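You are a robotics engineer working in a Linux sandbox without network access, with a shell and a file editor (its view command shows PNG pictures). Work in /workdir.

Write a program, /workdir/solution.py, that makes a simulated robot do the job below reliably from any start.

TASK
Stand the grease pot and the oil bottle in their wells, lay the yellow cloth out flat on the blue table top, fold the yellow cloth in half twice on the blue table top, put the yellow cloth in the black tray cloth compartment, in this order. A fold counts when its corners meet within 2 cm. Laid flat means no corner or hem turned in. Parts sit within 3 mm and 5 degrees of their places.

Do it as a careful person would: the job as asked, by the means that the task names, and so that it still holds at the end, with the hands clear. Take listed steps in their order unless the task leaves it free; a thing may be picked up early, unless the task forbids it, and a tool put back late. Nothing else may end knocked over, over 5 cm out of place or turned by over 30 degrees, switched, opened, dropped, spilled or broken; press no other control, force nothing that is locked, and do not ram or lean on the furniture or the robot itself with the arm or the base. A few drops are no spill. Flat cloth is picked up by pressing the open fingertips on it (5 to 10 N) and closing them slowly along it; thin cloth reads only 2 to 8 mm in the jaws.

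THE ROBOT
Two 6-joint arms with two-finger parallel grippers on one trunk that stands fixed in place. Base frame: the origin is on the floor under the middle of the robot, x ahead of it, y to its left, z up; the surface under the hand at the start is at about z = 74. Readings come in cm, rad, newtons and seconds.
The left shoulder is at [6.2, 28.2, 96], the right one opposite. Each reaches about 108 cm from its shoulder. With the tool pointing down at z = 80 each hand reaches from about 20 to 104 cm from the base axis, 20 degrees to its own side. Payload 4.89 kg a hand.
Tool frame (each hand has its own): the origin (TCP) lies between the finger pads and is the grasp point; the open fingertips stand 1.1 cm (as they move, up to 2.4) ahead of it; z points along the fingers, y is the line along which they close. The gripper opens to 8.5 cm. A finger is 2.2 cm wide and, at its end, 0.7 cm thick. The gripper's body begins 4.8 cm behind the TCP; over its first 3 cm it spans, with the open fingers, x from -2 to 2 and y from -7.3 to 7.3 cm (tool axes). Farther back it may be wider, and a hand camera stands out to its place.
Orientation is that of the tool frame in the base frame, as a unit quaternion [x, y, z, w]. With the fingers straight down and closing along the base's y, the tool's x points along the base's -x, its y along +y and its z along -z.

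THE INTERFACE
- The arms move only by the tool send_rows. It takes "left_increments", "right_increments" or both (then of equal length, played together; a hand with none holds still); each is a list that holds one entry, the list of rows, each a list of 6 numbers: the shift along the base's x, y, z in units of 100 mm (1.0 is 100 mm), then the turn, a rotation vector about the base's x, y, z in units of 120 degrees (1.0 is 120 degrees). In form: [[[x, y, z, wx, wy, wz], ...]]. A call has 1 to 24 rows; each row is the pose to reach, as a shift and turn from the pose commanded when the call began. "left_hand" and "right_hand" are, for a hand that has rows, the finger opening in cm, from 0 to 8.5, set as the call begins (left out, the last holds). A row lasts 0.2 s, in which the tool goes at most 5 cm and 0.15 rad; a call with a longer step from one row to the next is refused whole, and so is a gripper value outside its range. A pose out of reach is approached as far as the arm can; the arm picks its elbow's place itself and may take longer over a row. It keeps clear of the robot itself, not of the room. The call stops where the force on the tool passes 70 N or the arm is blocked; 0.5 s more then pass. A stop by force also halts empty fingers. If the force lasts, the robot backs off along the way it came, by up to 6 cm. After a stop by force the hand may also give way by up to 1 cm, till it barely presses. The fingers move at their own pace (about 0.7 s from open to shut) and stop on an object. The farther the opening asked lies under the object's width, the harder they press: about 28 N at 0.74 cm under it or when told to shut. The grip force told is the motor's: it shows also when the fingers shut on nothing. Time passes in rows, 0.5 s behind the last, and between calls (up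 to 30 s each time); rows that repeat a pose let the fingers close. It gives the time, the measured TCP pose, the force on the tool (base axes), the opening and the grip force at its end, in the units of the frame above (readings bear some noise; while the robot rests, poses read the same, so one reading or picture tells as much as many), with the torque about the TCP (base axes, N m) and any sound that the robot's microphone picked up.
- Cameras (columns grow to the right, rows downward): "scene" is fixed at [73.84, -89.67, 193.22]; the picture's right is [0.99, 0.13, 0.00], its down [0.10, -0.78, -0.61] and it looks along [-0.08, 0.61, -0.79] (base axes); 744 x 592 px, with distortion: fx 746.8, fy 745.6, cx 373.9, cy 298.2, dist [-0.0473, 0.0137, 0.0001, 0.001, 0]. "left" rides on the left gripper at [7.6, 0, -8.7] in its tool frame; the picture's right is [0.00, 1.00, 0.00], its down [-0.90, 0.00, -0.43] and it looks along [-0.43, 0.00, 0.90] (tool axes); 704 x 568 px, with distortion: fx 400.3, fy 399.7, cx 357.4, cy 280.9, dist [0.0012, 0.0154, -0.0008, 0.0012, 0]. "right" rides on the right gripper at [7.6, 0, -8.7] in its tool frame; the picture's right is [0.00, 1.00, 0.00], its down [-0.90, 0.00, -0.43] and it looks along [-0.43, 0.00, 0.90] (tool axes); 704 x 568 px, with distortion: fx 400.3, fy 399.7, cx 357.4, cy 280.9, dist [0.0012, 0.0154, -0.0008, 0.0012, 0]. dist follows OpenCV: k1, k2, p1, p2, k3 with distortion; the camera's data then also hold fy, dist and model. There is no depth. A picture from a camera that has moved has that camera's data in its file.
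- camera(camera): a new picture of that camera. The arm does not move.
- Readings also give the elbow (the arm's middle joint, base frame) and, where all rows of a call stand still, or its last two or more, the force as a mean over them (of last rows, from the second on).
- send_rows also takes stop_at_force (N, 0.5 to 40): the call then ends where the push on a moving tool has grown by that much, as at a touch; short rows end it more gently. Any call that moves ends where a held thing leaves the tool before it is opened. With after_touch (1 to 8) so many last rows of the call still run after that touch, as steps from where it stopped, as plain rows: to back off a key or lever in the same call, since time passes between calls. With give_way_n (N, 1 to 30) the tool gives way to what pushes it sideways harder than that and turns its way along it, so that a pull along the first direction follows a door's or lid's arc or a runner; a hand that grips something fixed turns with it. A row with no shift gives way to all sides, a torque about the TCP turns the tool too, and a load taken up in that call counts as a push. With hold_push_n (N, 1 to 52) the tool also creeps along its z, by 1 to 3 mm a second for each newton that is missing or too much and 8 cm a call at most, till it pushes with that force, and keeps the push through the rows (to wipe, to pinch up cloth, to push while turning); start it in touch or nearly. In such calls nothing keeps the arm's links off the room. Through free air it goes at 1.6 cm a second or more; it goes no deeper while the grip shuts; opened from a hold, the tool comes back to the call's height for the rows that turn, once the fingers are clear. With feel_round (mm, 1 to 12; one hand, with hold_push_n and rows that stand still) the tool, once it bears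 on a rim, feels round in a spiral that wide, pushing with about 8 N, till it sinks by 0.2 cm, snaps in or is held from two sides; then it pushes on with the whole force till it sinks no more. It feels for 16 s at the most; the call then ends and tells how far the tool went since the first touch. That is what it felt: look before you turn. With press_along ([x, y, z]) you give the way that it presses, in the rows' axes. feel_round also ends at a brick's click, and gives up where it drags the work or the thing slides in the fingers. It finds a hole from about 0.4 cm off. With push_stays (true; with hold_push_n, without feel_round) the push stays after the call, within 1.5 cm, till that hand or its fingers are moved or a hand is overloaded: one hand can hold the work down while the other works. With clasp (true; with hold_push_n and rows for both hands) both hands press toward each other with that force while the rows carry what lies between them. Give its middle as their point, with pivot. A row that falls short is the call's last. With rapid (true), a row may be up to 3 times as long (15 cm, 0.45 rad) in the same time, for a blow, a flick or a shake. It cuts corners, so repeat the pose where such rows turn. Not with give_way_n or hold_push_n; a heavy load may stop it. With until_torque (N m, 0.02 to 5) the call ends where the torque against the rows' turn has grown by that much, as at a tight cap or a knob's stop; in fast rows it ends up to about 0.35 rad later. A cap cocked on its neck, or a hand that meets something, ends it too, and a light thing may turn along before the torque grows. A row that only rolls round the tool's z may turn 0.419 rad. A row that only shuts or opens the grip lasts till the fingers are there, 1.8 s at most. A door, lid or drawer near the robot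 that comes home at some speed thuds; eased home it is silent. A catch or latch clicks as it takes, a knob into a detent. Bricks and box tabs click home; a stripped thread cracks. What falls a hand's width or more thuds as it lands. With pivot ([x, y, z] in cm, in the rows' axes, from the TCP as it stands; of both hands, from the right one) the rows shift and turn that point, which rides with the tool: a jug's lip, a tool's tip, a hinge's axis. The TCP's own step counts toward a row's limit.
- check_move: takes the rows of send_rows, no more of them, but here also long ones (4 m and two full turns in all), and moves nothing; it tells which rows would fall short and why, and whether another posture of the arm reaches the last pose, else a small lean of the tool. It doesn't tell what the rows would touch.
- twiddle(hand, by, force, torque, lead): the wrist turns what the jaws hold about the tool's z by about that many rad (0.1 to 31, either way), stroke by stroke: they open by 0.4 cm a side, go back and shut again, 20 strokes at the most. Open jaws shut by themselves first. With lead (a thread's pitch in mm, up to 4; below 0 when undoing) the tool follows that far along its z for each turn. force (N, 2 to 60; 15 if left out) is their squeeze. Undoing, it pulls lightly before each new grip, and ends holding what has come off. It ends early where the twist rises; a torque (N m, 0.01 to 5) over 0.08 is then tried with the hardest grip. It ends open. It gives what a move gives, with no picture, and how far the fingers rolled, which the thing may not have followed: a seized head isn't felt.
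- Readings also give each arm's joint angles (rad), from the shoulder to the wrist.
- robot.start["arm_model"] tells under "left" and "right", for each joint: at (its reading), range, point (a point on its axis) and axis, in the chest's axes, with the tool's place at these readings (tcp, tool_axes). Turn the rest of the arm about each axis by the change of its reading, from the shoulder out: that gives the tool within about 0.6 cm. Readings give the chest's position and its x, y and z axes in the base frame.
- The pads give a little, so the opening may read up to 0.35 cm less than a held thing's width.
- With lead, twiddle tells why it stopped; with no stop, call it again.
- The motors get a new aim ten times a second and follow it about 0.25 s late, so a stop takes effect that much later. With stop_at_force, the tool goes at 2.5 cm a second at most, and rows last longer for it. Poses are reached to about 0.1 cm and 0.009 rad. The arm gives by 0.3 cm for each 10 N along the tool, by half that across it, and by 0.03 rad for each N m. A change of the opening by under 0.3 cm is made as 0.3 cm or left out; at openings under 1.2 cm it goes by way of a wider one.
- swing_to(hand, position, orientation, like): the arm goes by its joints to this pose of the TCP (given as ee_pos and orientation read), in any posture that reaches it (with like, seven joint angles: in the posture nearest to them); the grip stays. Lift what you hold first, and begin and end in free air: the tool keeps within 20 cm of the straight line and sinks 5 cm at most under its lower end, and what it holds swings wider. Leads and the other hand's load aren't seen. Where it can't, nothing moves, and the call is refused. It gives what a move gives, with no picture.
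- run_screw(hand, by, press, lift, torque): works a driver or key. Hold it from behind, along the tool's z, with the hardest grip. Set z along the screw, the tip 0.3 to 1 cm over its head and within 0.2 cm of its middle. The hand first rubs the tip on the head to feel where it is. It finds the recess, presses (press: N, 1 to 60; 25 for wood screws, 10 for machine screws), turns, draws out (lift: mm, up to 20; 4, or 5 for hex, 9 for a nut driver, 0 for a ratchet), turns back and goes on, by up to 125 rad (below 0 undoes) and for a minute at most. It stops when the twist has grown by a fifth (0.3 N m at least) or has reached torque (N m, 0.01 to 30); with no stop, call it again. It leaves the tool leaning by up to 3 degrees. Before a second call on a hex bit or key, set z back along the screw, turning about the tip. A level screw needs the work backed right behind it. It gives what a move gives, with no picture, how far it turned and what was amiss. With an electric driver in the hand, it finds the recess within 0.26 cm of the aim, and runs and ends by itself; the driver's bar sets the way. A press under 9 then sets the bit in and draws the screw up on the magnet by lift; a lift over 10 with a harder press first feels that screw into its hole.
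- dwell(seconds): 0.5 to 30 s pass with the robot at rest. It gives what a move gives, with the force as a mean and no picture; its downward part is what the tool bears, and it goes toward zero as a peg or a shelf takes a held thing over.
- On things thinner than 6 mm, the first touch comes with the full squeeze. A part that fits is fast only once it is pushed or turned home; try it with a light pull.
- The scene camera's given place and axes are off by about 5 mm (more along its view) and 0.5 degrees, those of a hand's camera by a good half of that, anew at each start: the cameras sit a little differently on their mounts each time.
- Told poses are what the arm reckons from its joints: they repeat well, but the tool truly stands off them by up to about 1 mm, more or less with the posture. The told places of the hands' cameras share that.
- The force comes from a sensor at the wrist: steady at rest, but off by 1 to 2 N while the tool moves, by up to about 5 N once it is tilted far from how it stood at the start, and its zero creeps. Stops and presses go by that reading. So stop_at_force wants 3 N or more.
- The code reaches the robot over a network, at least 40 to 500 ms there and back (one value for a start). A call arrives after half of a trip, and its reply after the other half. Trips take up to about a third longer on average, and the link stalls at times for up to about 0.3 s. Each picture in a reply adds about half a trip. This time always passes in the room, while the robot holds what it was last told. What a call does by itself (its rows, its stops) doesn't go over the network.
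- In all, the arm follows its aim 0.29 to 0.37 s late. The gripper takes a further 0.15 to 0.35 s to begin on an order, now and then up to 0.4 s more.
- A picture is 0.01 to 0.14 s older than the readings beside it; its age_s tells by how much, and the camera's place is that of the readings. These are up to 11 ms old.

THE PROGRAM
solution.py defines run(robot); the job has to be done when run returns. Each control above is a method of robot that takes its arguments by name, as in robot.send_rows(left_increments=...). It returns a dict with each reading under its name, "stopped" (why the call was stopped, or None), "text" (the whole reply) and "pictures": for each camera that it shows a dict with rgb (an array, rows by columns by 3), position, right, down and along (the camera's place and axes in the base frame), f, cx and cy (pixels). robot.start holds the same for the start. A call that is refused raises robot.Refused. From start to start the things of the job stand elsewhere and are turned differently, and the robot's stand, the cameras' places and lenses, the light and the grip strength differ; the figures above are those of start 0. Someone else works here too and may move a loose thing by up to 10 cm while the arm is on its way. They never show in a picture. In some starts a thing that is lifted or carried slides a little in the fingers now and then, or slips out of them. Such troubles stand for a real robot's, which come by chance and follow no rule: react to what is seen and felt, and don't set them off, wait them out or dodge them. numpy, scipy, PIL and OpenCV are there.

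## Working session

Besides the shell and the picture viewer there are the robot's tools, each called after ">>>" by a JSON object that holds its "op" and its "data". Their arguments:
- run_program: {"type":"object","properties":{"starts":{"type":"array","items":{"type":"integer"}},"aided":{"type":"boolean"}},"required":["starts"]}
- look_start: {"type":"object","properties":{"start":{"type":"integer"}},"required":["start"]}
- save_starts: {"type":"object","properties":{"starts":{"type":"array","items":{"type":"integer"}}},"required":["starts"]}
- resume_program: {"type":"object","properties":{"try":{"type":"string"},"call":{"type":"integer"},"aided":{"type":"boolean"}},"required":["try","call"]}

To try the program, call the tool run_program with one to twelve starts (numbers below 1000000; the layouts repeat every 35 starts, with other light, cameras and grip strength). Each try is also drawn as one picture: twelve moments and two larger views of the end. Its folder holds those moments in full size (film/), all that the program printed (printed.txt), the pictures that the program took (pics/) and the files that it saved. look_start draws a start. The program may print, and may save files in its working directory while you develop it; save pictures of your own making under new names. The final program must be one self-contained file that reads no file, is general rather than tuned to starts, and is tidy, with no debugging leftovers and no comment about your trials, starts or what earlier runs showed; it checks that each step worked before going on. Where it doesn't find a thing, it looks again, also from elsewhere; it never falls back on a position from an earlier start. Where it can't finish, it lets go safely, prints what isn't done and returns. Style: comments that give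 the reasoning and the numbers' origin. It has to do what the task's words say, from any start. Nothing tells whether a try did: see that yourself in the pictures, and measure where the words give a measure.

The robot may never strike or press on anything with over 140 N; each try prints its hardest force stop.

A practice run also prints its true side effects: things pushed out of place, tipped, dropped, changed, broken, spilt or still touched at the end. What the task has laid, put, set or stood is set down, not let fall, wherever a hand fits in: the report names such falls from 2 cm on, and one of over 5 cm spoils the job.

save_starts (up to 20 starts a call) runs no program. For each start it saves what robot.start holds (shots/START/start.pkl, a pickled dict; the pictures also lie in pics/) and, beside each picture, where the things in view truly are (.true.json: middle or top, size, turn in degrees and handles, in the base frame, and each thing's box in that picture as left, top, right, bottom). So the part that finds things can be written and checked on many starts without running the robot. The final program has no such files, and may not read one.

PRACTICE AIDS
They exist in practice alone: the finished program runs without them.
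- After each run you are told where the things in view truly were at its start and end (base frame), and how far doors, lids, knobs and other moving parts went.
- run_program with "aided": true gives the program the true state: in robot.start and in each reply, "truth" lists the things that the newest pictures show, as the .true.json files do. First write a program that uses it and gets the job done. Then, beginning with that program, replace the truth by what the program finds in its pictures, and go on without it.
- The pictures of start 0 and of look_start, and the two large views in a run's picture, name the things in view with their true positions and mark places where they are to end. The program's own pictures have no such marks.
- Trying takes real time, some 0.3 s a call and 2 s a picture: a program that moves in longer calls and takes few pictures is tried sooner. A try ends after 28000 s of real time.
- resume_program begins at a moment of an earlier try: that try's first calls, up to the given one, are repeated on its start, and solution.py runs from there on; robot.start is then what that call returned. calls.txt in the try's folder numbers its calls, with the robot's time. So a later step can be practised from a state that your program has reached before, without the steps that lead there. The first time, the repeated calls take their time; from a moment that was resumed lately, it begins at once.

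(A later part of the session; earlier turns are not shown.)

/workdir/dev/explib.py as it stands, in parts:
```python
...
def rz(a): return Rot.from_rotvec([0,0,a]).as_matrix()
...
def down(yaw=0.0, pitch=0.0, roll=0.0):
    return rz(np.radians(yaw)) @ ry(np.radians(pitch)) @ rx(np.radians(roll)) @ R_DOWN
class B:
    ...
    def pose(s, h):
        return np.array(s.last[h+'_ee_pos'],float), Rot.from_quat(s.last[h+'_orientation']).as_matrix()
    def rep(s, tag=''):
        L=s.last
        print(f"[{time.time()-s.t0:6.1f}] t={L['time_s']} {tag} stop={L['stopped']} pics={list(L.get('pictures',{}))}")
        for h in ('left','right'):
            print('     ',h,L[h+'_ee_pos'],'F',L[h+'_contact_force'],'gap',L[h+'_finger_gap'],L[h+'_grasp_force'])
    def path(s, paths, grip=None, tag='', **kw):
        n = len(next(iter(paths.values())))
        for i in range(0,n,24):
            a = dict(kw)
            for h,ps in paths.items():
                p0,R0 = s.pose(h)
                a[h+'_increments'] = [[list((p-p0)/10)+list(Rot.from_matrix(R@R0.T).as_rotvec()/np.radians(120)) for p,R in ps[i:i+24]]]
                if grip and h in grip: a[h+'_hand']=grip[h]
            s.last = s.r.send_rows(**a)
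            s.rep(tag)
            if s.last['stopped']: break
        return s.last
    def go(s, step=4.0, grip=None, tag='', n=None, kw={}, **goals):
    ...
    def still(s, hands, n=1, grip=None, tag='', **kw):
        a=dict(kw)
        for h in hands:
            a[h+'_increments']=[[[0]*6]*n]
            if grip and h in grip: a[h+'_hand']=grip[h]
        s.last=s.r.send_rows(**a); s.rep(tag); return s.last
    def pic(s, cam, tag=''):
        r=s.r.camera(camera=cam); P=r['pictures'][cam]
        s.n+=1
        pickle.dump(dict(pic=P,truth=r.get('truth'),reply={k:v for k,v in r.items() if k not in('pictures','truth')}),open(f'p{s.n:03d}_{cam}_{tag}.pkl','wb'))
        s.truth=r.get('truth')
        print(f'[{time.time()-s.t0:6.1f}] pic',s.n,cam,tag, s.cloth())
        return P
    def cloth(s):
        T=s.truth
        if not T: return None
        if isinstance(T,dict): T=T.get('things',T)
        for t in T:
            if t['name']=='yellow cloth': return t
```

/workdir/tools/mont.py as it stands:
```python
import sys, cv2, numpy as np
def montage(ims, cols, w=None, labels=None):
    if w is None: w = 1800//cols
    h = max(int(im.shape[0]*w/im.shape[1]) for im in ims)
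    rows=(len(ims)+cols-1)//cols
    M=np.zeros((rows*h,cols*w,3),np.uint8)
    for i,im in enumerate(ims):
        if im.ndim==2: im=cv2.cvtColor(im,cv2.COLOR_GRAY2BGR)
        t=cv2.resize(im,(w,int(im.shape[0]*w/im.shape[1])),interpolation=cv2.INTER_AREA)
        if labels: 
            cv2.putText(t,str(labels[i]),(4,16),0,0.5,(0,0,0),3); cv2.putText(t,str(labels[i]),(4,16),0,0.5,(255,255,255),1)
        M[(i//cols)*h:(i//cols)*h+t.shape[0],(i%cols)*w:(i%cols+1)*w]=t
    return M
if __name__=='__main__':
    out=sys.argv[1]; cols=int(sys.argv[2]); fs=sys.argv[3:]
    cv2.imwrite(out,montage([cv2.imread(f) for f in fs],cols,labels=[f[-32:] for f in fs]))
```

View /workdir/runs/004_start0/film.png

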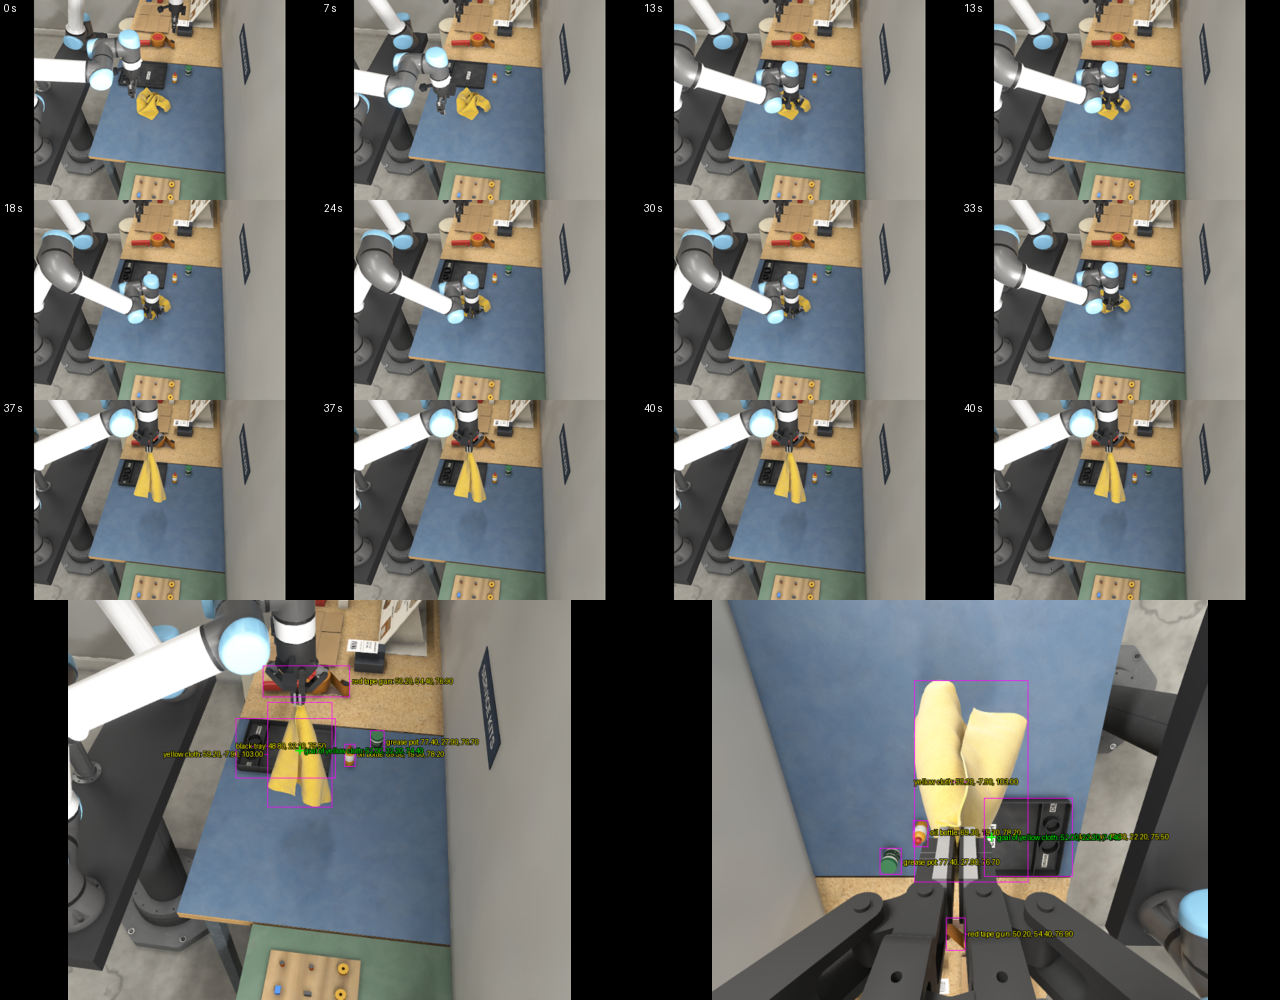

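```bash
cd /workdir/runs/004_start0/pics; python3 /workdir/tools/mont.py /workdir/tmp/m.jpg 3 002_left.png 004_left.png 008_right.png 011_right.png 014_right.png 023_right.png 025_right.png 028_right.png 031_scene.png
```

```text
(no output)
```

View /workdir/tmp/m.jpg

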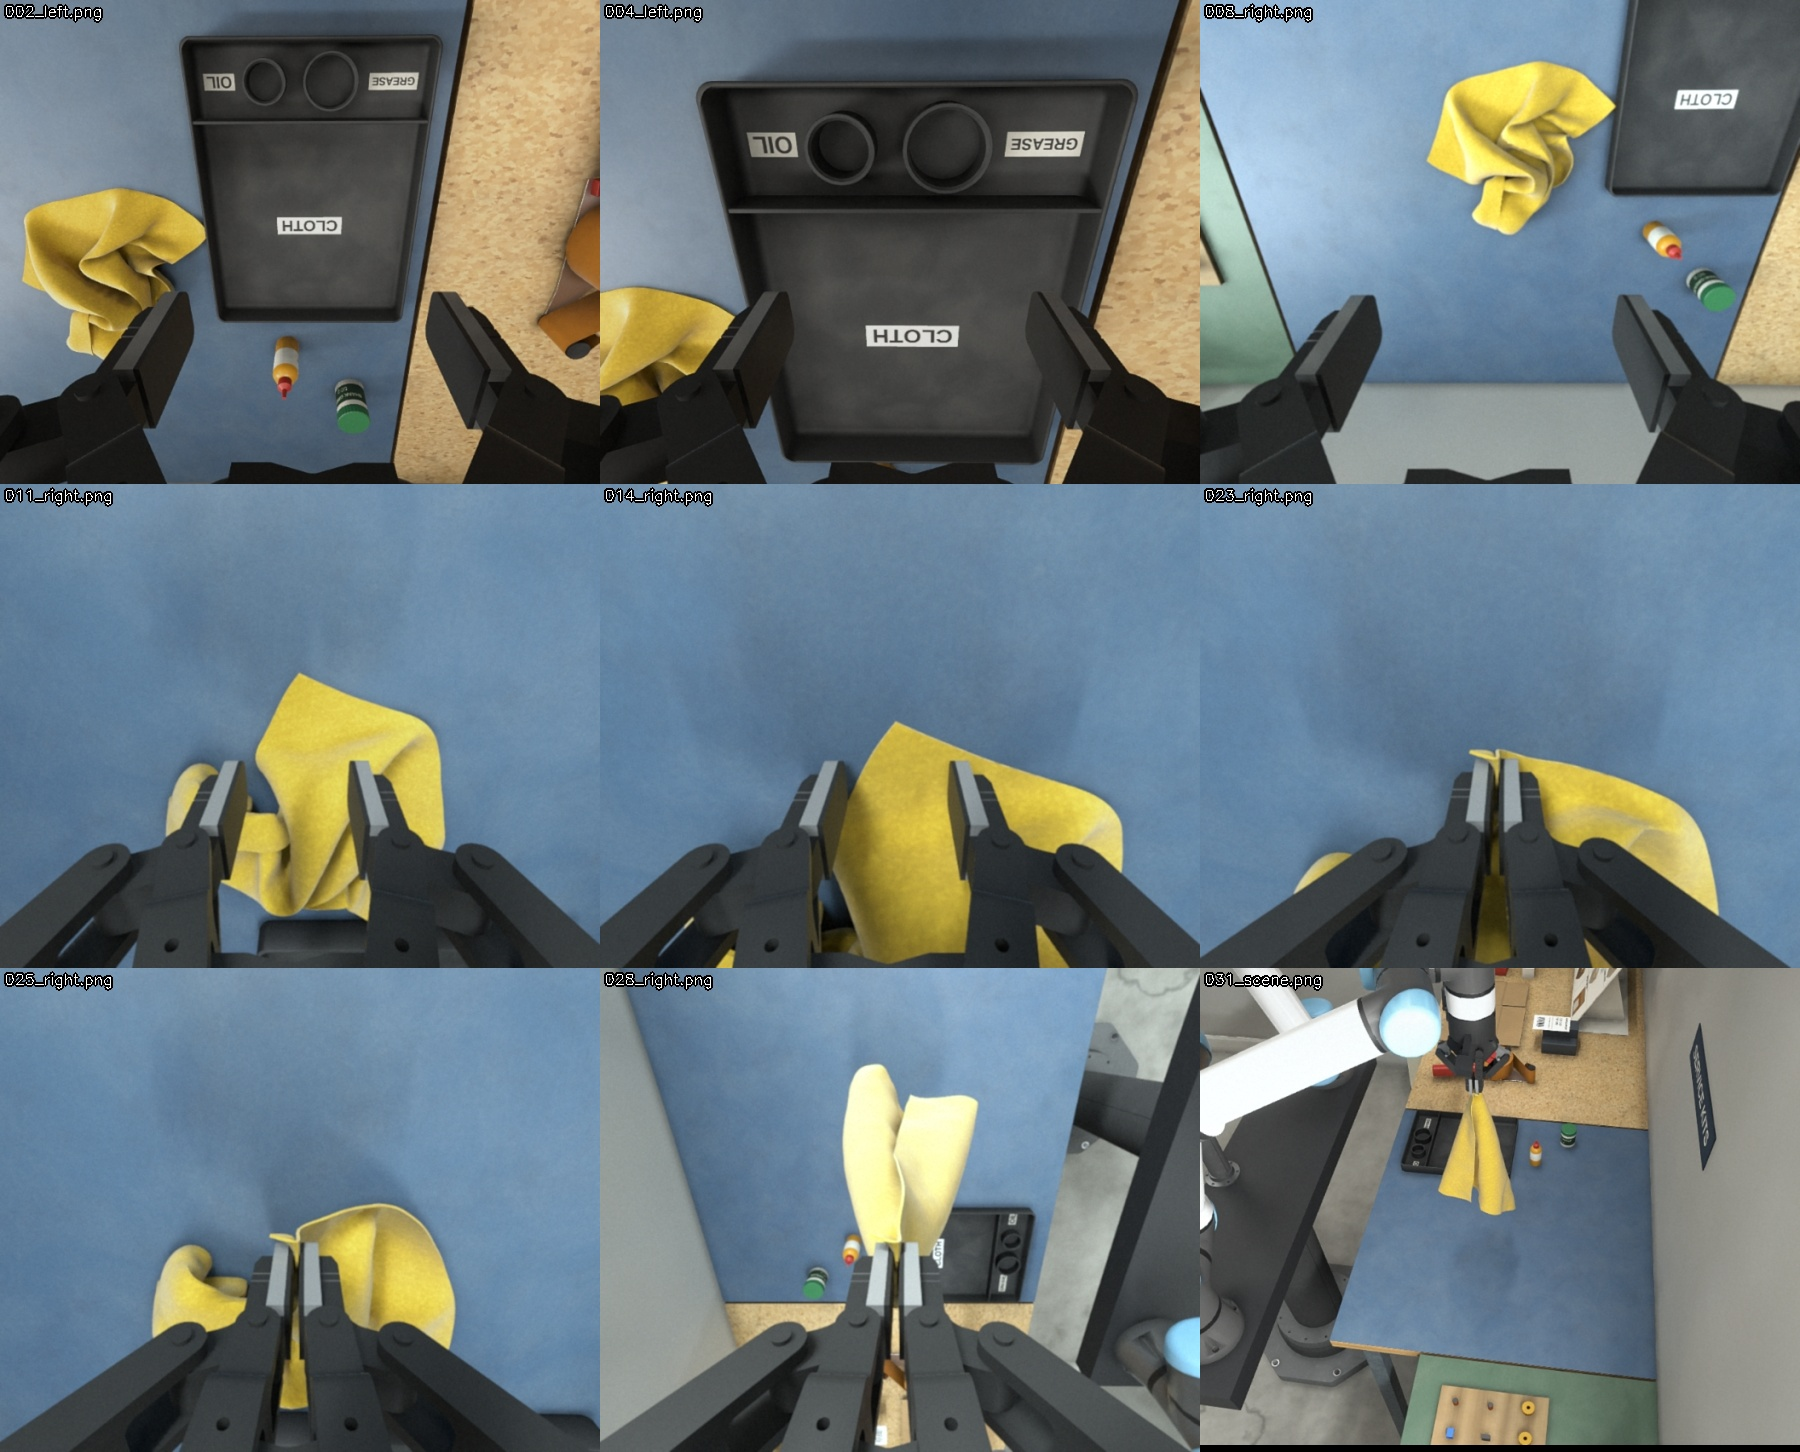

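```bash
cd /workdir; cat >> dev/explib.py <<'E'
    def short(s):
        c=s.cloth()
        return None if c is None else (c['own_corners'],c['lies_open'],c['top_z'])
def thing(T,name):
    for t in T or []:
        if t['name']==name: return t
def pinch(b, grips, gap=4.0, push=7):
    """grips: hand -> (xy, yaw)"""
    b.go(grip={h:gap for h in grips}, tag='over', **{h:([*xy,86],down(yaw)) for h,(xy,yaw) in grips.items()})
    b.go(tag='down', **{h:([*xy,77.2],down(yaw)) for h,(xy,yaw) in grips.items()})
    for h,(xy,yaw) in grips.items():
        b.go(step=0.5,kw=dict(stop_at_force=4),tag='touch',**{h:([*xy,74],down(yaw))})
    for h in grips:
        b.still([h],3,grip={h:0},hold_push_n=push,tag='shut')
def look(b,h,xy,tag,z=114):
    b.go(grip={h:8.5},**{h:([xy[0]+2,xy[1],z],down(0,12))})
    return b.pic(h,tag)
E
sed -i "s/print(f'\[{time.time()-s.t0:6.1f}\] pic',s.n,cam,tag, s.cloth())/print(f'[{time.time()-s.t0:6.1f}] pic',s.n,cam,tag, s.short())/" dev/explib.py
python3 - <<'E'
import re
s=open('/workdir/dev/explib.py').read()
old=s[s.index("    def rep("):s.index("    def path(")]
new='''    def rep(s, tag=''):
        L=s.last
        print(f"[{time.time()-s.t0:6.1f}] t={L['time_s']} {tag} "+' | '.join(f"{h[0]} {L[h+'_ee_pos']} F{L[h+'_contact_force']} g{L[h+'_finger_gap']}/{L[h+'_grasp_force']}" for h in ('left','right')), (L['stopped'] or '')[:90])
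'''
open('/workdir/dev/explib.py','w').write(s.replace(old,new))
E
cat > dev/e2.py <<'E'
def run(robot):
    b=B(robot); print(time.strftime('%X'))
    st=int(os.getcwd().split('start')[-1].split('_')[0])
    T=robot.start['truth']; c=thing(T,'yellow cloth'); tray=np.array(thing(T,'black tray')['centre'][:2]); tab=tray+[16,-23.5]
    A=np.array(c['own_corners'][3][:2]); m=np.array(c['centre'][:2]); u=(m-A)/np.linalg.norm(m-A)
    ang=np.degrees(np.arctan2(u[1],u[0]))
    across = st in (0,19)
    yaw = ang if across else ang-90
    b.go(left=([40,45,105],down()))
    pinch(b,{'right':(A+u*2.5,yaw)})
    b.pic('right','pinched')
    p,R=b.pose('right')
    W=np.array([tab[0],tab[1]-12])
    b.go(right=([*(A+u*8),100],R),step=3)
    # turn so that the side that lay on top faces +x (starts 0, 2) or -x
    sgn = 1 if st in (0,2) else -1
    R2=rz(np.radians((0 if sgn>0 else 180)-ang))@R
    b.go(right=([W[0]+15,W[1],120],R2),step=3)
    b.still(['right'],5)
    b.pic('scene','hang')
    b.go(right=([W[0]+15,W[1],113],R2),step=3)
    b.go(right=([W[0]-16,W[1],81],R2),step=2.5)
    b.go(right=([W[0]-26,W[1],77.5],R2),step=2.5)
    b.pic('scene','laid')
    b.still(['right'],3,grip={'right':4})
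    b.go(right=([W[0]-26,W[1],90],R2))
    look(b,'right',W+[-8,0],'laid')
    b.pic('scene','laid')
    print(time.strftime('%X'))
E
cat dev/explib.py dev/e2.py > solution.py
```

```text
(no output)
```

>>> {"op": "run_program", "data": {"starts": [0,2,19,11], "aided": true}}

```text
start 0: the program ran to its end; ended at 33 s after 19 calls; force stops 0; side effects: none; picture: runs/005_start0/film.png
truly, at the start (base frame, cm): grease pot middle [77.4, 27.9, 76.7], turned -50.0 degrees; oil bottle middle [69.3, 19.3, 78.2], turned 151.0 degrees; yellow cloth middle [59.3, -0.4, 76.1], its own corners [[68.7, -2.6, 74.4], [59.7, 1.5, 74.1], [52.6, 11.4, 75.2], [59.2, -12.0, 74.1]], 30% lying open; blue table top top [64.8, -1.3, 74.0], turned 90.0 degrees; black tray cloth compartment top [52.0, 22.2, 74.4], turned 90.0 degrees; black tray middle [48.8, 22.2, 75.5], turned -90.0 degrees; red tape gun middle [50.2, 54.4, 76.9], turned 10.0 degrees; copper choke middle [59.5, -48.5, 75.8], turned -90.0 degrees
truly, at the end (base frame, cm): grease pot middle [77.4, 27.9, 76.7], turned -50.0 degrees; oil bottle middle [69.3, 19.3, 78.2], turned 151.0 degrees; yellow cloth middle [57.2, -11.9, 75.4], its own corners [[61.0, -14.4, 74.1], [74.4, -5.5, 77.7], [60.6, -8.4, 74.1], [36.4, -10.2, 76.2]], 41% lying open; blue table top top [64.8, -1.3, 74.0], turned 90.0 degrees; black tray cloth compartment top [52.0, 22.2, 74.4], turned 90.0 degrees; red tape gun middle [50.2, 54.4, 76.9], turned 10.0 degrees; black tray middle [48.8, 22.2, 75.5], turned -90.0 degrees; brown carton back bottom flap middle [37.9, 78.0, 75.1], turned to 0.0 degrees (shut 90.0, open 0.0)
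truly, parts that move: brown carton right bottom flap turns from 90 (shut) to 0 (open) degrees: -0 at the start, -0 to -0 on the way, -0 at the end; brown carton right wall turns from 90 (shut) to 0 (open) degrees: 2 at the start, 2 to 2 on the way, 2 at the end; brown carton back bottom flap turns from 90 (shut) to 0 (open) degrees: 0 at the start, 0 to 0 on the way, 0 at the end
14:27:22
[   1.4] t=2.4  l [39.95, 45.0, 105.03] F[0.7, 0.2, -0.1] g8.53/0.0 | r [53.26, -17.42, 107.33] F[-0.5, 0.4, -0.6] g8.53/0.1 
[   3.1] t=5.8 over l [39.97, 45.0, 105.05] F[0.7, 0.1, -0.1] g8.53/0.2 | r [59.25, -9.48, 85.96] F[-0.9, 0.4, 0.5] g3.99/0.1 
[   4.4] t=7.2 down l [39.98, 45.0, 105.05] F[0.6, 0.1, -0.2] g8.53/0.0 | r [59.19, -9.5, 77.19] F[-0.1, 0.5, 0.1] g3.99/0.1 
[   6.2] t=8.7 touch l [39.98, 45.0, 105.05] F[0.7, 0.1, -0.1] g8.53/0.0 | r [59.21, -9.52, 76.44] F[-0.5, 0.6, 1.9] g3.99/0.7 stopped in row 4 (right hand): the force on the tool changed by as much as was asked; the 
[   9.3] t=10.5 shut l [39.96, 45.0, 105.06] F[0.7, 0.0, 0.1] g8.53/0.1 | r [59.18, -9.46, 76.74] F[-2.6, 2.2, 7.2] g0.21/28.2 
[  10.5] pic 1 right pinched ([[68.7, -2.6, 74.4], [59.7, 1.5, 74.1], [52.1, 11.4, 74.3], [59.0, -11.8, 75.2]], 0.28, 80.9)
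[  16.6] t=13.2  l [39.99, 44.99, 105.05] F[0.5, 0.1, 0.1] g8.53/0.1 | r [59.28, -4.02, 99.62] F[-1.1, 0.2, -1.0] g0.21/27.9 
[  25.3] t=16.7  l [39.99, 44.99, 105.05] F[0.1, 0.0, 0.2] g8.53/0.1 | r [78.4, -12.79, 118.71] F[-1.8, 0.6, -0.4] g0.21/27.9 
[  28.3] t=18.6  l [39.99, 45.0, 105.05] F[0.4, 0.2, 0.3] g8.53/0.0 | r [78.4, -12.79, 118.69] F[-1.5, 0.8, -1.1] g0.21/27.8 
[  30.3] pic 2 scene hang ([[73.8, -11.2, 92.2], [89.8, -9.7, 81.5], [75.4, -6.7, 88.6], [76.0, -12.5, 116.7]], 0.13, 117.3)
[  32.8] t=20.1  l [39.98, 44.99, 105.05] F[0.6, 0.4, 0.0] g8.53/0.1 | r [79.79, -13.31, 113.04] F[-0.7, 1.3, 0.1] g0.21/28.1 
[  42.5] t=24.5  l [39.99, 45.0, 105.05] F[0.5, 0.6, 0.0] g8.53/0.0 | r [48.82, -13.32, 80.97] F[-0.2, 0.3, 0.0] g0.21/28.2 
[  47.2] t=26.4  l [39.99, 45.0, 105.05] F[0.4, 0.4, 0.0] g8.53/0.1 | r [38.75, -13.33, 77.46] F[-1.2, -0.3, 0.4] g0.21/27.3 
[  48.7] pic 3 scene laid ([[60.8, -15.0, 74.1], [75.1, -5.4, 77.8], [61.1, -8.4, 74.2], [36.5, -12.6, 75.5]], 0.4, 77.8)
[  52.2] t=28.7  l [39.98, 45.0, 105.05] F[0.4, 0.5, 0.0] g8.53/0.1 | r [38.78, -13.33, 77.47] F[-1.0, -0.4, 0.6] g3.99/0.0 
[  55.4] t=30.3  l [39.99, 44.99, 105.05] F[0.8, 0.2, 0.0] g8.53/0.1 | r [38.78, -13.28, 90.05] F[-1.2, 0.4, -0.9] g3.99/0.1 
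[  57.0] t=32.7  l [39.99, 44.99, 105.05] F[0.5, 0.2, 0.9] g8.53/0.0 | r [58.88, -13.3, 113.97] F[-0.7, 0.2, -1.0] g8.53/0.1 
[  58.7] pic 4 right laid ([[61.0, -14.4, 74.1], [74.4, -5.5, 77.7], [60.6, -8.4, 74.1], [36.4, -10.2, 76.2]], 0.41, 77.7)
[  60.0] pic 5 scene laid ([[61.0, -14.4, 74.1], [74.4, -5.5, 77.7], [60.6, -8.4, 74.1], [36.4, -10.2, 76.2]], 0.41, 77.7)
14:28:22

start 2: the program ran to its end; ended at 40 s after 19 calls; force stops 0; side effects: none; picture: runs/005_start2/film.png
truly, at the start (base frame, cm): grease pot middle [66.8, 8.3, 76.7], turned 87.0 degrees; oil bottle middle [67.5, 16.1, 78.2], turned 106.0 degrees; yellow cloth middle [50.1, -7.8, 75.9], its own corners [[59.5, -8.3, 74.1], [49.8, -6.9, 74.1], [48.3, 2.7, 75.3], [47.6, -21.0, 74.1]], 27% lying open; blue table top top [54.8, -1.3, 74.0], turned 90.0 degrees; black tray cloth compartment top [42.0, 22.2, 74.4], turned 90.0 degrees; black tray middle [38.8, 22.2, 75.5], turned -90.0 degrees; thumb nut middle [64.0, -48.5, 76.3], turned -90.0 degrees; red tape gun middle [40.2, 54.4, 76.9], turned 10.0 degrees; copper choke middle [56.5, -48.5, 75.8], turned -90.0 degrees
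truly, at the end (base frame, cm): grease pot middle [66.8, 8.3, 76.7], turned 87.0 degrees; oil bottle middle [67.5, 16.1, 78.2], turned 106.0 degrees; yellow cloth middle [46.7, -11.8, 75.0], its own corners [[54.2, -18.7, 74.1], [66.1, -9.1, 74.1], [51.6, -4.5, 74.1], [29.7, -14.0, 74.1]], 44% lying open; blue table top top [54.8, -1.3, 74.0], turned 90.0 degrees; black tray cloth compartment top [42.0, 22.2, 74.4], turned 90.0 degrees; red tape gun middle [40.2, 54.4, 76.9], turned 10.0 degrees; black tray middle [38.8, 22.2, 75.5], turned -90.0 degrees
  l [40.05, 44.96, 104.95] F[0.0, 0.3, 0.0] g8.53/0.1 | r [62.11, -20.47, 109.1] F[0.2, 0.2, -0.8] g8.53/0.1 
[   2.5] t=5.0 over l [39.95, 44.99, 104.96] F[0.4, 0.6, -0.6] g8.53/0.0 | r [48.07, -18.5, 86.04] F[0.5, 0.0, -0.4] g4.04/0.1 
[   3.8] t=6.7 down l [39.96, 44.99, 104.96] F[-0.1, 0.5, -0.4] g8.53/0.1 | r [48.09, -18.59, 77.17] F[0.2, 0.4, -0.5] g4.04/0.0 
[   7.7] t=8.5 touch l [39.95, 44.99, 104.96] F[-0.1, 0.0, -0.3] g8.53/0.1 | r [48.11, -18.57, 76.42] F[-0.5, 0.2, 1.6] g4.04/0.0 stopped in row 4 (right hand): the force on the tool changed by as much as was asked; the 
[  12.5] t=10.9 shut l [39.94, 45.0, 104.96] F[0.0, 0.0, -0.5] g8.53/0.1 | r [48.17, -18.58, 76.56] F[0.9, 0.8, 2.6] g0.24/30.0 
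[  14.6] pic 1 right pinched ([[59.5, -8.2, 74.2], [49.8, -7.0, 74.1], [48.2, 2.6, 75.5], [47.9, -19.4, 74.1]], 0.27, 80.5)
[  22.1] t=14.7  l [39.95, 44.99, 104.96] F[0.1, -0.2, -0.4] g8.53/0.1 | r [48.98, -13.18, 99.74] F[0.3, 0.2, -1.9] g0.24/29.7 
[  30.2] t=18.1  l [39.96, 44.99, 104.96] F[0.4, 0.0, -0.5] g8.53/0.1 | r [69.76, -13.24, 119.95] F[-0.2, 0.3, -0.6] g0.24/29.7 
[  33.7] t=20.4  l [39.96, 44.99, 104.96] F[-0.1, -0.4, 0.0] g8.53/0.1 | r [69.78, -13.24, 119.96] F[-0.5, 0.2, -0.9] g0.24/30.0 
[  36.3] pic 2 scene hang ([[66.8, -17.3, 90.7], [69.6, -11.9, 78.4], [66.9, -4.1, 90.5], [69.6, -13.4, 116.3]], 0.12, 118.6)
[  40.4] t=22.9  l [39.96, 44.99, 104.96] F[0.1, -0.5, -0.3] g8.53/0.1 | r [69.83, -13.31, 112.99] F[0.1, -0.3, 0.2] g0.24/30.0 
[  52.7] t=27.7  l [39.95, 44.99, 104.96] F[0.1, -0.3, -0.4] g8.53/0.1 | r [38.76, -13.31, 81.0] F[0.5, 0.6, -0.7] g0.24/30.5 
[  58.7] t=29.8  l [39.95, 44.99, 104.96] F[-0.3, -0.2, -0.4] g8.53/0.1 | r [28.87, -13.33, 77.55] F[1.0, 0.8, -1.0] g0.24/30.1 
[  60.6] pic 3 scene laid ([[54.2, -18.7, 74.1], [66.1, -9.1, 74.1], [51.6, -4.5, 74.1], [29.7, -13.8, 74.2]], 0.43, 77.6)
[  65.0] t=32.7  l [39.95, 44.99, 104.96] F[-0.3, -0.1, 0.2] g8.53/0.0 | r [28.88, -13.31, 77.51] F[0.3, 0.4, -1.0] g4.04/0.1 
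[  67.5] t=34.6  l [39.95, 44.98, 104.96] F[0.1, 0.0, -0.3] g8.53/0.1 | r [28.72, -13.38, 90.03] F[0.4, 0.4, -1.0] g4.04/0.1 
[  69.6] t=38.4  l [39.96, 44.99, 104.96] F[0.1, 0.1, -0.4] g8.53/0.0 | r [48.82, -13.22, 113.89] F[-0.1, -0.4, -0.7] g8.53/0.1 
[  71.2] pic 4 right laid ([[54.2, -18.7, 74.1], [66.1, -9.1, 74.1], [51.6, -4.5, 74.1], [29.7, -14.0, 74.1]], 0.44, 77.3)
[  72.5] pic 5 scene laid ([[54.2, -18.7, 74.1], [66.1, -9.1, 74.1], [51.6, -4.5, 74.1], [29.7, -14.0, 74.1]], 0.44, 77.3)
14:28:42

start 19: the program crashed; ended at 32 s after 18 calls; force stops 0; side effects: none; picture: runs/005_start19/film.png
truly, at the start (base frame, cm): grease pot middle [82.0, 26.2, 76.7], turned -81.0 degrees; oil bottle middle [78.2, 17.5, 78.2], turned 96.0 degrees; yellow cloth middle [61.5, -2.6, 76.2], its own corners [[69.1, -6.9, 74.6], [62.3, -1.1, 74.1], [61.3, 9.5, 74.1], [55.5, -13.4, 74.1]], 27% lying open; blue table top top [64.8, 3.7, 74.0], turned 90.0 degrees; black tray cloth compartment top [52.0, 27.2, 74.4], turned 90.0 degrees; black tray middle [48.8, 27.2, 75.5], turned -90.0 degrees; copper choke middle [59.5, -43.5, 75.8], turned -90.0 degrees; red tape gun middle [50.2, 59.4, 76.9], turned 10.0 degrees; copper choke middle [66.5, -43.5, 75.8], turned -90.0 degrees; thumb nut middle [74.0, -43.5, 76.3], turned -90.0 degrees; brush clip middle [59.5, -49.7, 75.5], turned -90.0 degrees; motor brush middle [66.5, -49.7, 75.7], turned -90.0 degrees
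truly, at the end (base frame, cm): grease pot middle [82.0, 26.2, 76.7], turned -81.0 degrees; oil bottle middle [78.2, 17.5, 78.2], turned 96.0 degrees; yellow cloth middle [60.1, -7.6, 75.4], its own corners [[66.5, -2.8, 76.4], [68.1, -14.8, 75.6], [65.1, -0.8, 74.1], [38.9, -7.4, 75.2]], 36% lying open; blue table top top [64.8, 3.7, 74.0], turned 90.0 degrees; black tray cloth compartment top [52.0, 27.2, 74.4], turned 90.0 degrees; red tape gun middle [50.2, 59.4, 76.9], turned 10.0 degrees; black tray middle [48.8, 27.2, 75.5], turned -90.0 degrees; copper choke middle [59.5, -43.5, 75.8], turned -90.0 degrees
7 
[  11.4] pic 1 right pinched ([[69.1, -6.8, 74.6], [62.3, -1.1, 74.1], [61.3, 9.4, 74.1], [55.8, -13.0, 75.3]], 0.26, 80.1)
[  17.3] t=13.0  l [39.96, 44.94, 104.94] F[0.6, 0.5, -0.1] g8.53/0.1 | r [59.37, -6.49, 99.62] F[0.1, -0.1, -0.4] g0.17/33.6 
[  26.2] t=16.8  l [39.97, 44.94, 104.94] F[0.2, 0.4, 0.0] g8.53/0.1 | r [77.22, -8.12, 117.48] F[-0.2, -0.1, -0.2] g0.17/33.7 
[  29.2] t=18.6  l [39.97, 44.94, 104.94] F[0.1, 0.2, 0.2] g8.53/0.0 | r [77.22, -8.11, 117.46] F[-0.2, -0.3, -0.3] g0.17/33.3 
[  30.8] pic 2 scene hang ([[82.8, -4.2, 86.9], [73.7, -14.4, 74.1], [76.3, -2.6, 85.8], [79.3, -8.7, 116.2]], 0.15, 116.2)
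[  33.2] t=20.0  l [39.97, 44.95, 104.94] F[0.1, 0.0, 0.1] g8.53/0.1 | r [79.81, -8.33, 113.06] F[0.0, 0.1, -0.4] g0.17/34.1 
[  43.0] t=24.4  l [39.97, 44.95, 104.94] F[0.1, 0.5, 0.2] g8.53/0.0 | r [48.83, -8.28, 80.98] F[0.0, 0.1, -0.1] g0.17/33.9 
[  48.1] t=26.2  l [39.96, 44.94, 104.94] F[-0.5, 0.2, 0.0] g8.53/0.1 | r [38.76, -8.32, 77.5] F[0.3, -0.3, 0.0] g0.17/33.7 
[  49.4] pic 3 scene laid ([[66.4, -2.8, 76.4], [68.1, -14.8, 75.5], [65.1, -0.8, 74.1], [40.9, -8.3, 76.2]], 0.35, 77.6)
[  52.1] t=28.3  l [39.97, 44.94, 104.94] F[-0.3, 0.0, 0.2] g8.53/0.0 | r [38.75, -8.32, 77.48] F[0.4, -0.1, 0.1] g4.03/0.1 
[  53.1] t=29.9  l [39.96, 44.94, 104.94] F[-0.3, 0.1, 0.4] g8.53/0.1 | r [38.76, -8.3, 89.96] F[0.0, -0.4, -0.3] g4.03/0.0 
[  54.2] t=31.4  l [39.97, 44.94, 104.94] F[-0.1, 0.2, 0.4] g8.53/0.1 | r [41.29, -8.19, 92.96] F[0.0, -0.2, -0.3] g8.48/0.0 
Traceback (most recent call last):
  File "solution.py", line 101, in run
    look(b,'right',W+[-8,0],'laid')
    ~~~~^^^^^^^^^^^^^^^^^^^^^^^^^^^
  File "solution.py", line 73, in look
    b.go(grip={h:8.5},**{h:([xy[0]+2,xy[1],z],down(0,12))})
    ~~~~^^^^^^^^^^^^^^^^^^^^^^^^^^^^^^^^^^^^^^^^^^^^^^^^^^^
  File "solution.py", line 38, in go
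    return s.path(paths,grip,tag,**kw)
           ~~~~~~^^^^^^^^^^^^^^^^^^^^^
  File "solution.py", line 25, in path
    s.last = s.r.send_rows(**a)
             ~~~~~~~~~~~~~^^^^^
Refused: row 1 steps farther than a row can; nothing moved

start 11: the program ran to its end; ended at 36 s after 19 calls; force stops 0; side effects: none; picture: runs/005_start11/film.png
truly, at the start (base frame, cm): grease pot middle [67.3, 18.1, 76.7], turned 108.0 degrees; oil bottle middle [72.5, 3.3, 78.2], turned 86.0 degrees; yellow cloth middle [48.1, -2.5, 76.3], its own corners [[56.7, -6.7, 74.3], [48.3, -1.7, 74.1], [49.0, 3.0, 75.7], [45.9, -14.2, 74.1]], 24% lying open; blue table top top [59.8, -6.3, 74.0], turned 90.0 degrees; black tray cloth compartment top [47.0, 17.2, 74.4], turned 90.0 degrees; thumb nut middle [69.0, -53.5, 76.3], turned -90.0 degrees; black tray middle [43.8, 17.2, 75.5], turned -90.0 degrees; copper choke middle [61.5, -53.5, 75.8], turned -90.0 degrees; thumb nut middle [69.0, -59.5, 76.3], turned -90.0 degrees; copper choke middle [54.5, -53.5, 75.8], turned -90.0 degrees; motor brush middle [61.5, -59.7, 75.7], turned -90.0 degrees; brush clip middle [54.5, -59.7, 75.5], turned -90.0 degrees; motor parts board middle [62.0, -63.0, 75.3], turned -90.0 degrees; bearing cap middle [68.8, -65.5, 75.6], turned -90.0 degrees; motor brush middle [61.5, -65.5, 75.7], turned -90.0 degrees; red tape gun middle [45.2, 49.4, 76.9], turned 10.0 degrees
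truly, at the end (base frame, cm): grease pot middle [67.3, 18.1, 76.7], turned 108.0 degrees; oil bottle middle [72.5, 3.3, 78.2], turned 86.0 degrees; yellow cloth middle [52.4, -18.1, 75.1], its own corners [[58.8, -7.6, 74.1], [70.2, -16.6, 75.5], [57.0, -20.4, 74.1], [33.2, -18.6, 76.1]], 48% lying open; blue table top top [59.8, -6.3, 74.0], turned 90.0 degrees; black tray cloth compartment top [47.0, 17.2, 74.4], turned 90.0 degrees; red tape gun middle [45.2, 49.4, 76.9], turned 10.0 degrees; black tray middle [43.8, 17.2, 75.5], turned -90.0 degrees
  1.3] t=2.3  l [40.0, 44.93, 104.99] F[0.6, -0.4, -0.2] g8.51/0.0 | r [70.68, -31.2, 102.38] F[0.3, 0.5, 0.1] g8.51/0.1 
[   2.7] t=4.9 over l [40.02, 44.94, 104.99] F[0.8, 0.4, 0.2] g8.51/0.0 | r [46.31, -11.73, 85.93] F[0.1, 0.1, -0.1] g4.0/0.1 
[   4.1] t=6.2 down l [40.03, 44.94, 104.99] F[0.8, -0.5, 0.2] g8.51/0.1 | r [46.45, -11.71, 77.25] F[-0.5, -0.2, 0.5] g4.0/0.0 
[   7.0] t=7.6 touch l [40.02, 44.94, 104.99] F[0.8, 0.1, 0.1] g8.51/0.0 | r [46.39, -11.78, 76.4] F[-1.3, 0.3, 2.5] g4.05/0.2 stopped in row 4 (right hand): the force on the tool changed by as much as was asked; the 
[  18.5] t=13.7 shut l [40.02, 44.94, 105.0] F[0.7, 0.4, -0.1] g8.51/0.0 | r [46.45, -11.77, 76.58] F[1.0, -1.5, 5.6] g0.28/12.5 
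[  20.0] pic 1 right pinched ([[56.8, -6.6, 74.2], [48.3, -1.7, 74.1], [48.6, 2.6, 76.1], [46.3, -11.8, 74.0]], 0.24, 80.8)
[  26.3] t=16.3  l [40.02, 44.94, 104.99] F[0.5, 0.3, 0.3] g8.51/0.0 | r [47.33, -6.33, 99.79] F[0.3, 0.2, -0.4] g0.28/12.5 
[  34.9] t=19.8  l [40.03, 44.94, 104.99] F[0.2, 0.5, 0.2] g8.51/0.0 | r [74.79, -18.33, 119.94] F[-1.0, 0.0, -0.9] g0.23/12.2 
[  38.0] t=21.5  l [40.02, 44.94, 104.99] F[0.0, 0.3, 0.0] g8.51/0.1 | r [74.77, -18.32, 119.93] F[-0.9, 0.0, -0.8] g0.23/12.2 
[  39.1] pic 2 scene hang ([[80.3, -14.5, 91.1], [73.5, -19.5, 77.2], [70.7, -20.3, 91.3], [74.8, -17.9, 117.1]], 0.13, 119.1)
[  42.1] t=22.9  l [40.02, 44.94, 104.99] F[0.1, 0.3, 0.4] g8.51/0.0 | r [74.78, -18.3, 113.04] F[-0.1, 0.0, 0.1] g0.23/12.4 
[  53.7] t=27.3  l [40.02, 44.94, 104.99] F[-0.2, 0.0, 0.3] g8.51/0.2 | r [43.78, -18.25, 81.06] F[0.2, 0.1, 0.0] g0.23/12.4 
[  59.2] t=29.0  l [40.02, 44.94, 104.99] F[-0.1, 0.0, 0.3] g8.51/0.0 | r [33.78, -18.34, 77.47] F[0.2, -0.2, 0.6] g0.28/12.6 
[  60.7] pic 3 scene laid ([[58.8, -7.6, 74.1], [70.1, -16.6, 75.6], [57.1, -20.4, 74.1], [33.8, -17.9, 74.6]], 0.47, 77.8)
[  64.4] t=31.1  l [40.02, 44.94, 104.99] F[-0.3, -0.1, 0.2] g8.51/0.1 | r [33.77, -18.34, 77.47] F[-0.1, -0.3, 0.7] g4.05/0.1 
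[  66.3] t=32.6  l [40.02, 44.93, 104.99] F[-0.1, 0.5, 0.3] g8.51/0.0 | r [33.9, -18.3, 89.95] F[-0.4, -0.5, 0.1] g4.07/0.0 
[  68.3] t=35.9  l [40.03, 44.94, 104.99] F[-0.2, 0.7, 0.1] g8.51/0.1 | r [53.79, -18.29, 114.06] F[-0.2, -0.5, -0.7] g8.49/0.0 
[  69.7] pic 4 right laid ([[58.8, -7.6, 74.1], [70.2, -16.6, 75.5], [57.0, -20.4, 74.1], [33.2, -18.6, 76.1]], 0.48, 77.4)
[  70.6] pic 5 scene laid ([[58.8, -7.6, 74.1], [70.2, -16.6, 75.5], [57.0, -20.4, 74.1], [33.2, -18.6, 76.1]], 0.48, 77.4)
14:28:33
```

```bash
cd /workdir; cat > tools/pk.py <<'E'
import sys,pickle,glob,cv2
sys.path.insert(0,'/workdir/tools')
from mont import montage
cols=int(sys.argv[1]); fs=[f for a in sys.argv[2:] for f in sorted(glob.glob(a))]
ims=[pickle.load(open(f,'rb'))['pic']['rgb'][:,:,::-1].copy() for f in fs]
cv2.imwrite('/workdir/tmp/m.jpg',montage(ims,cols,labels=[f.replace('runs/','')[:-4] for f in fs]))
E
python3 tools/pk.py 4 'runs/005_start0/p00[1245]*' 'runs/005_start2/p00[1245]*' 'runs/005_start11/p00[1245]*' 'runs/005_start19/p00[123]*'
```

```text
(no output)
```

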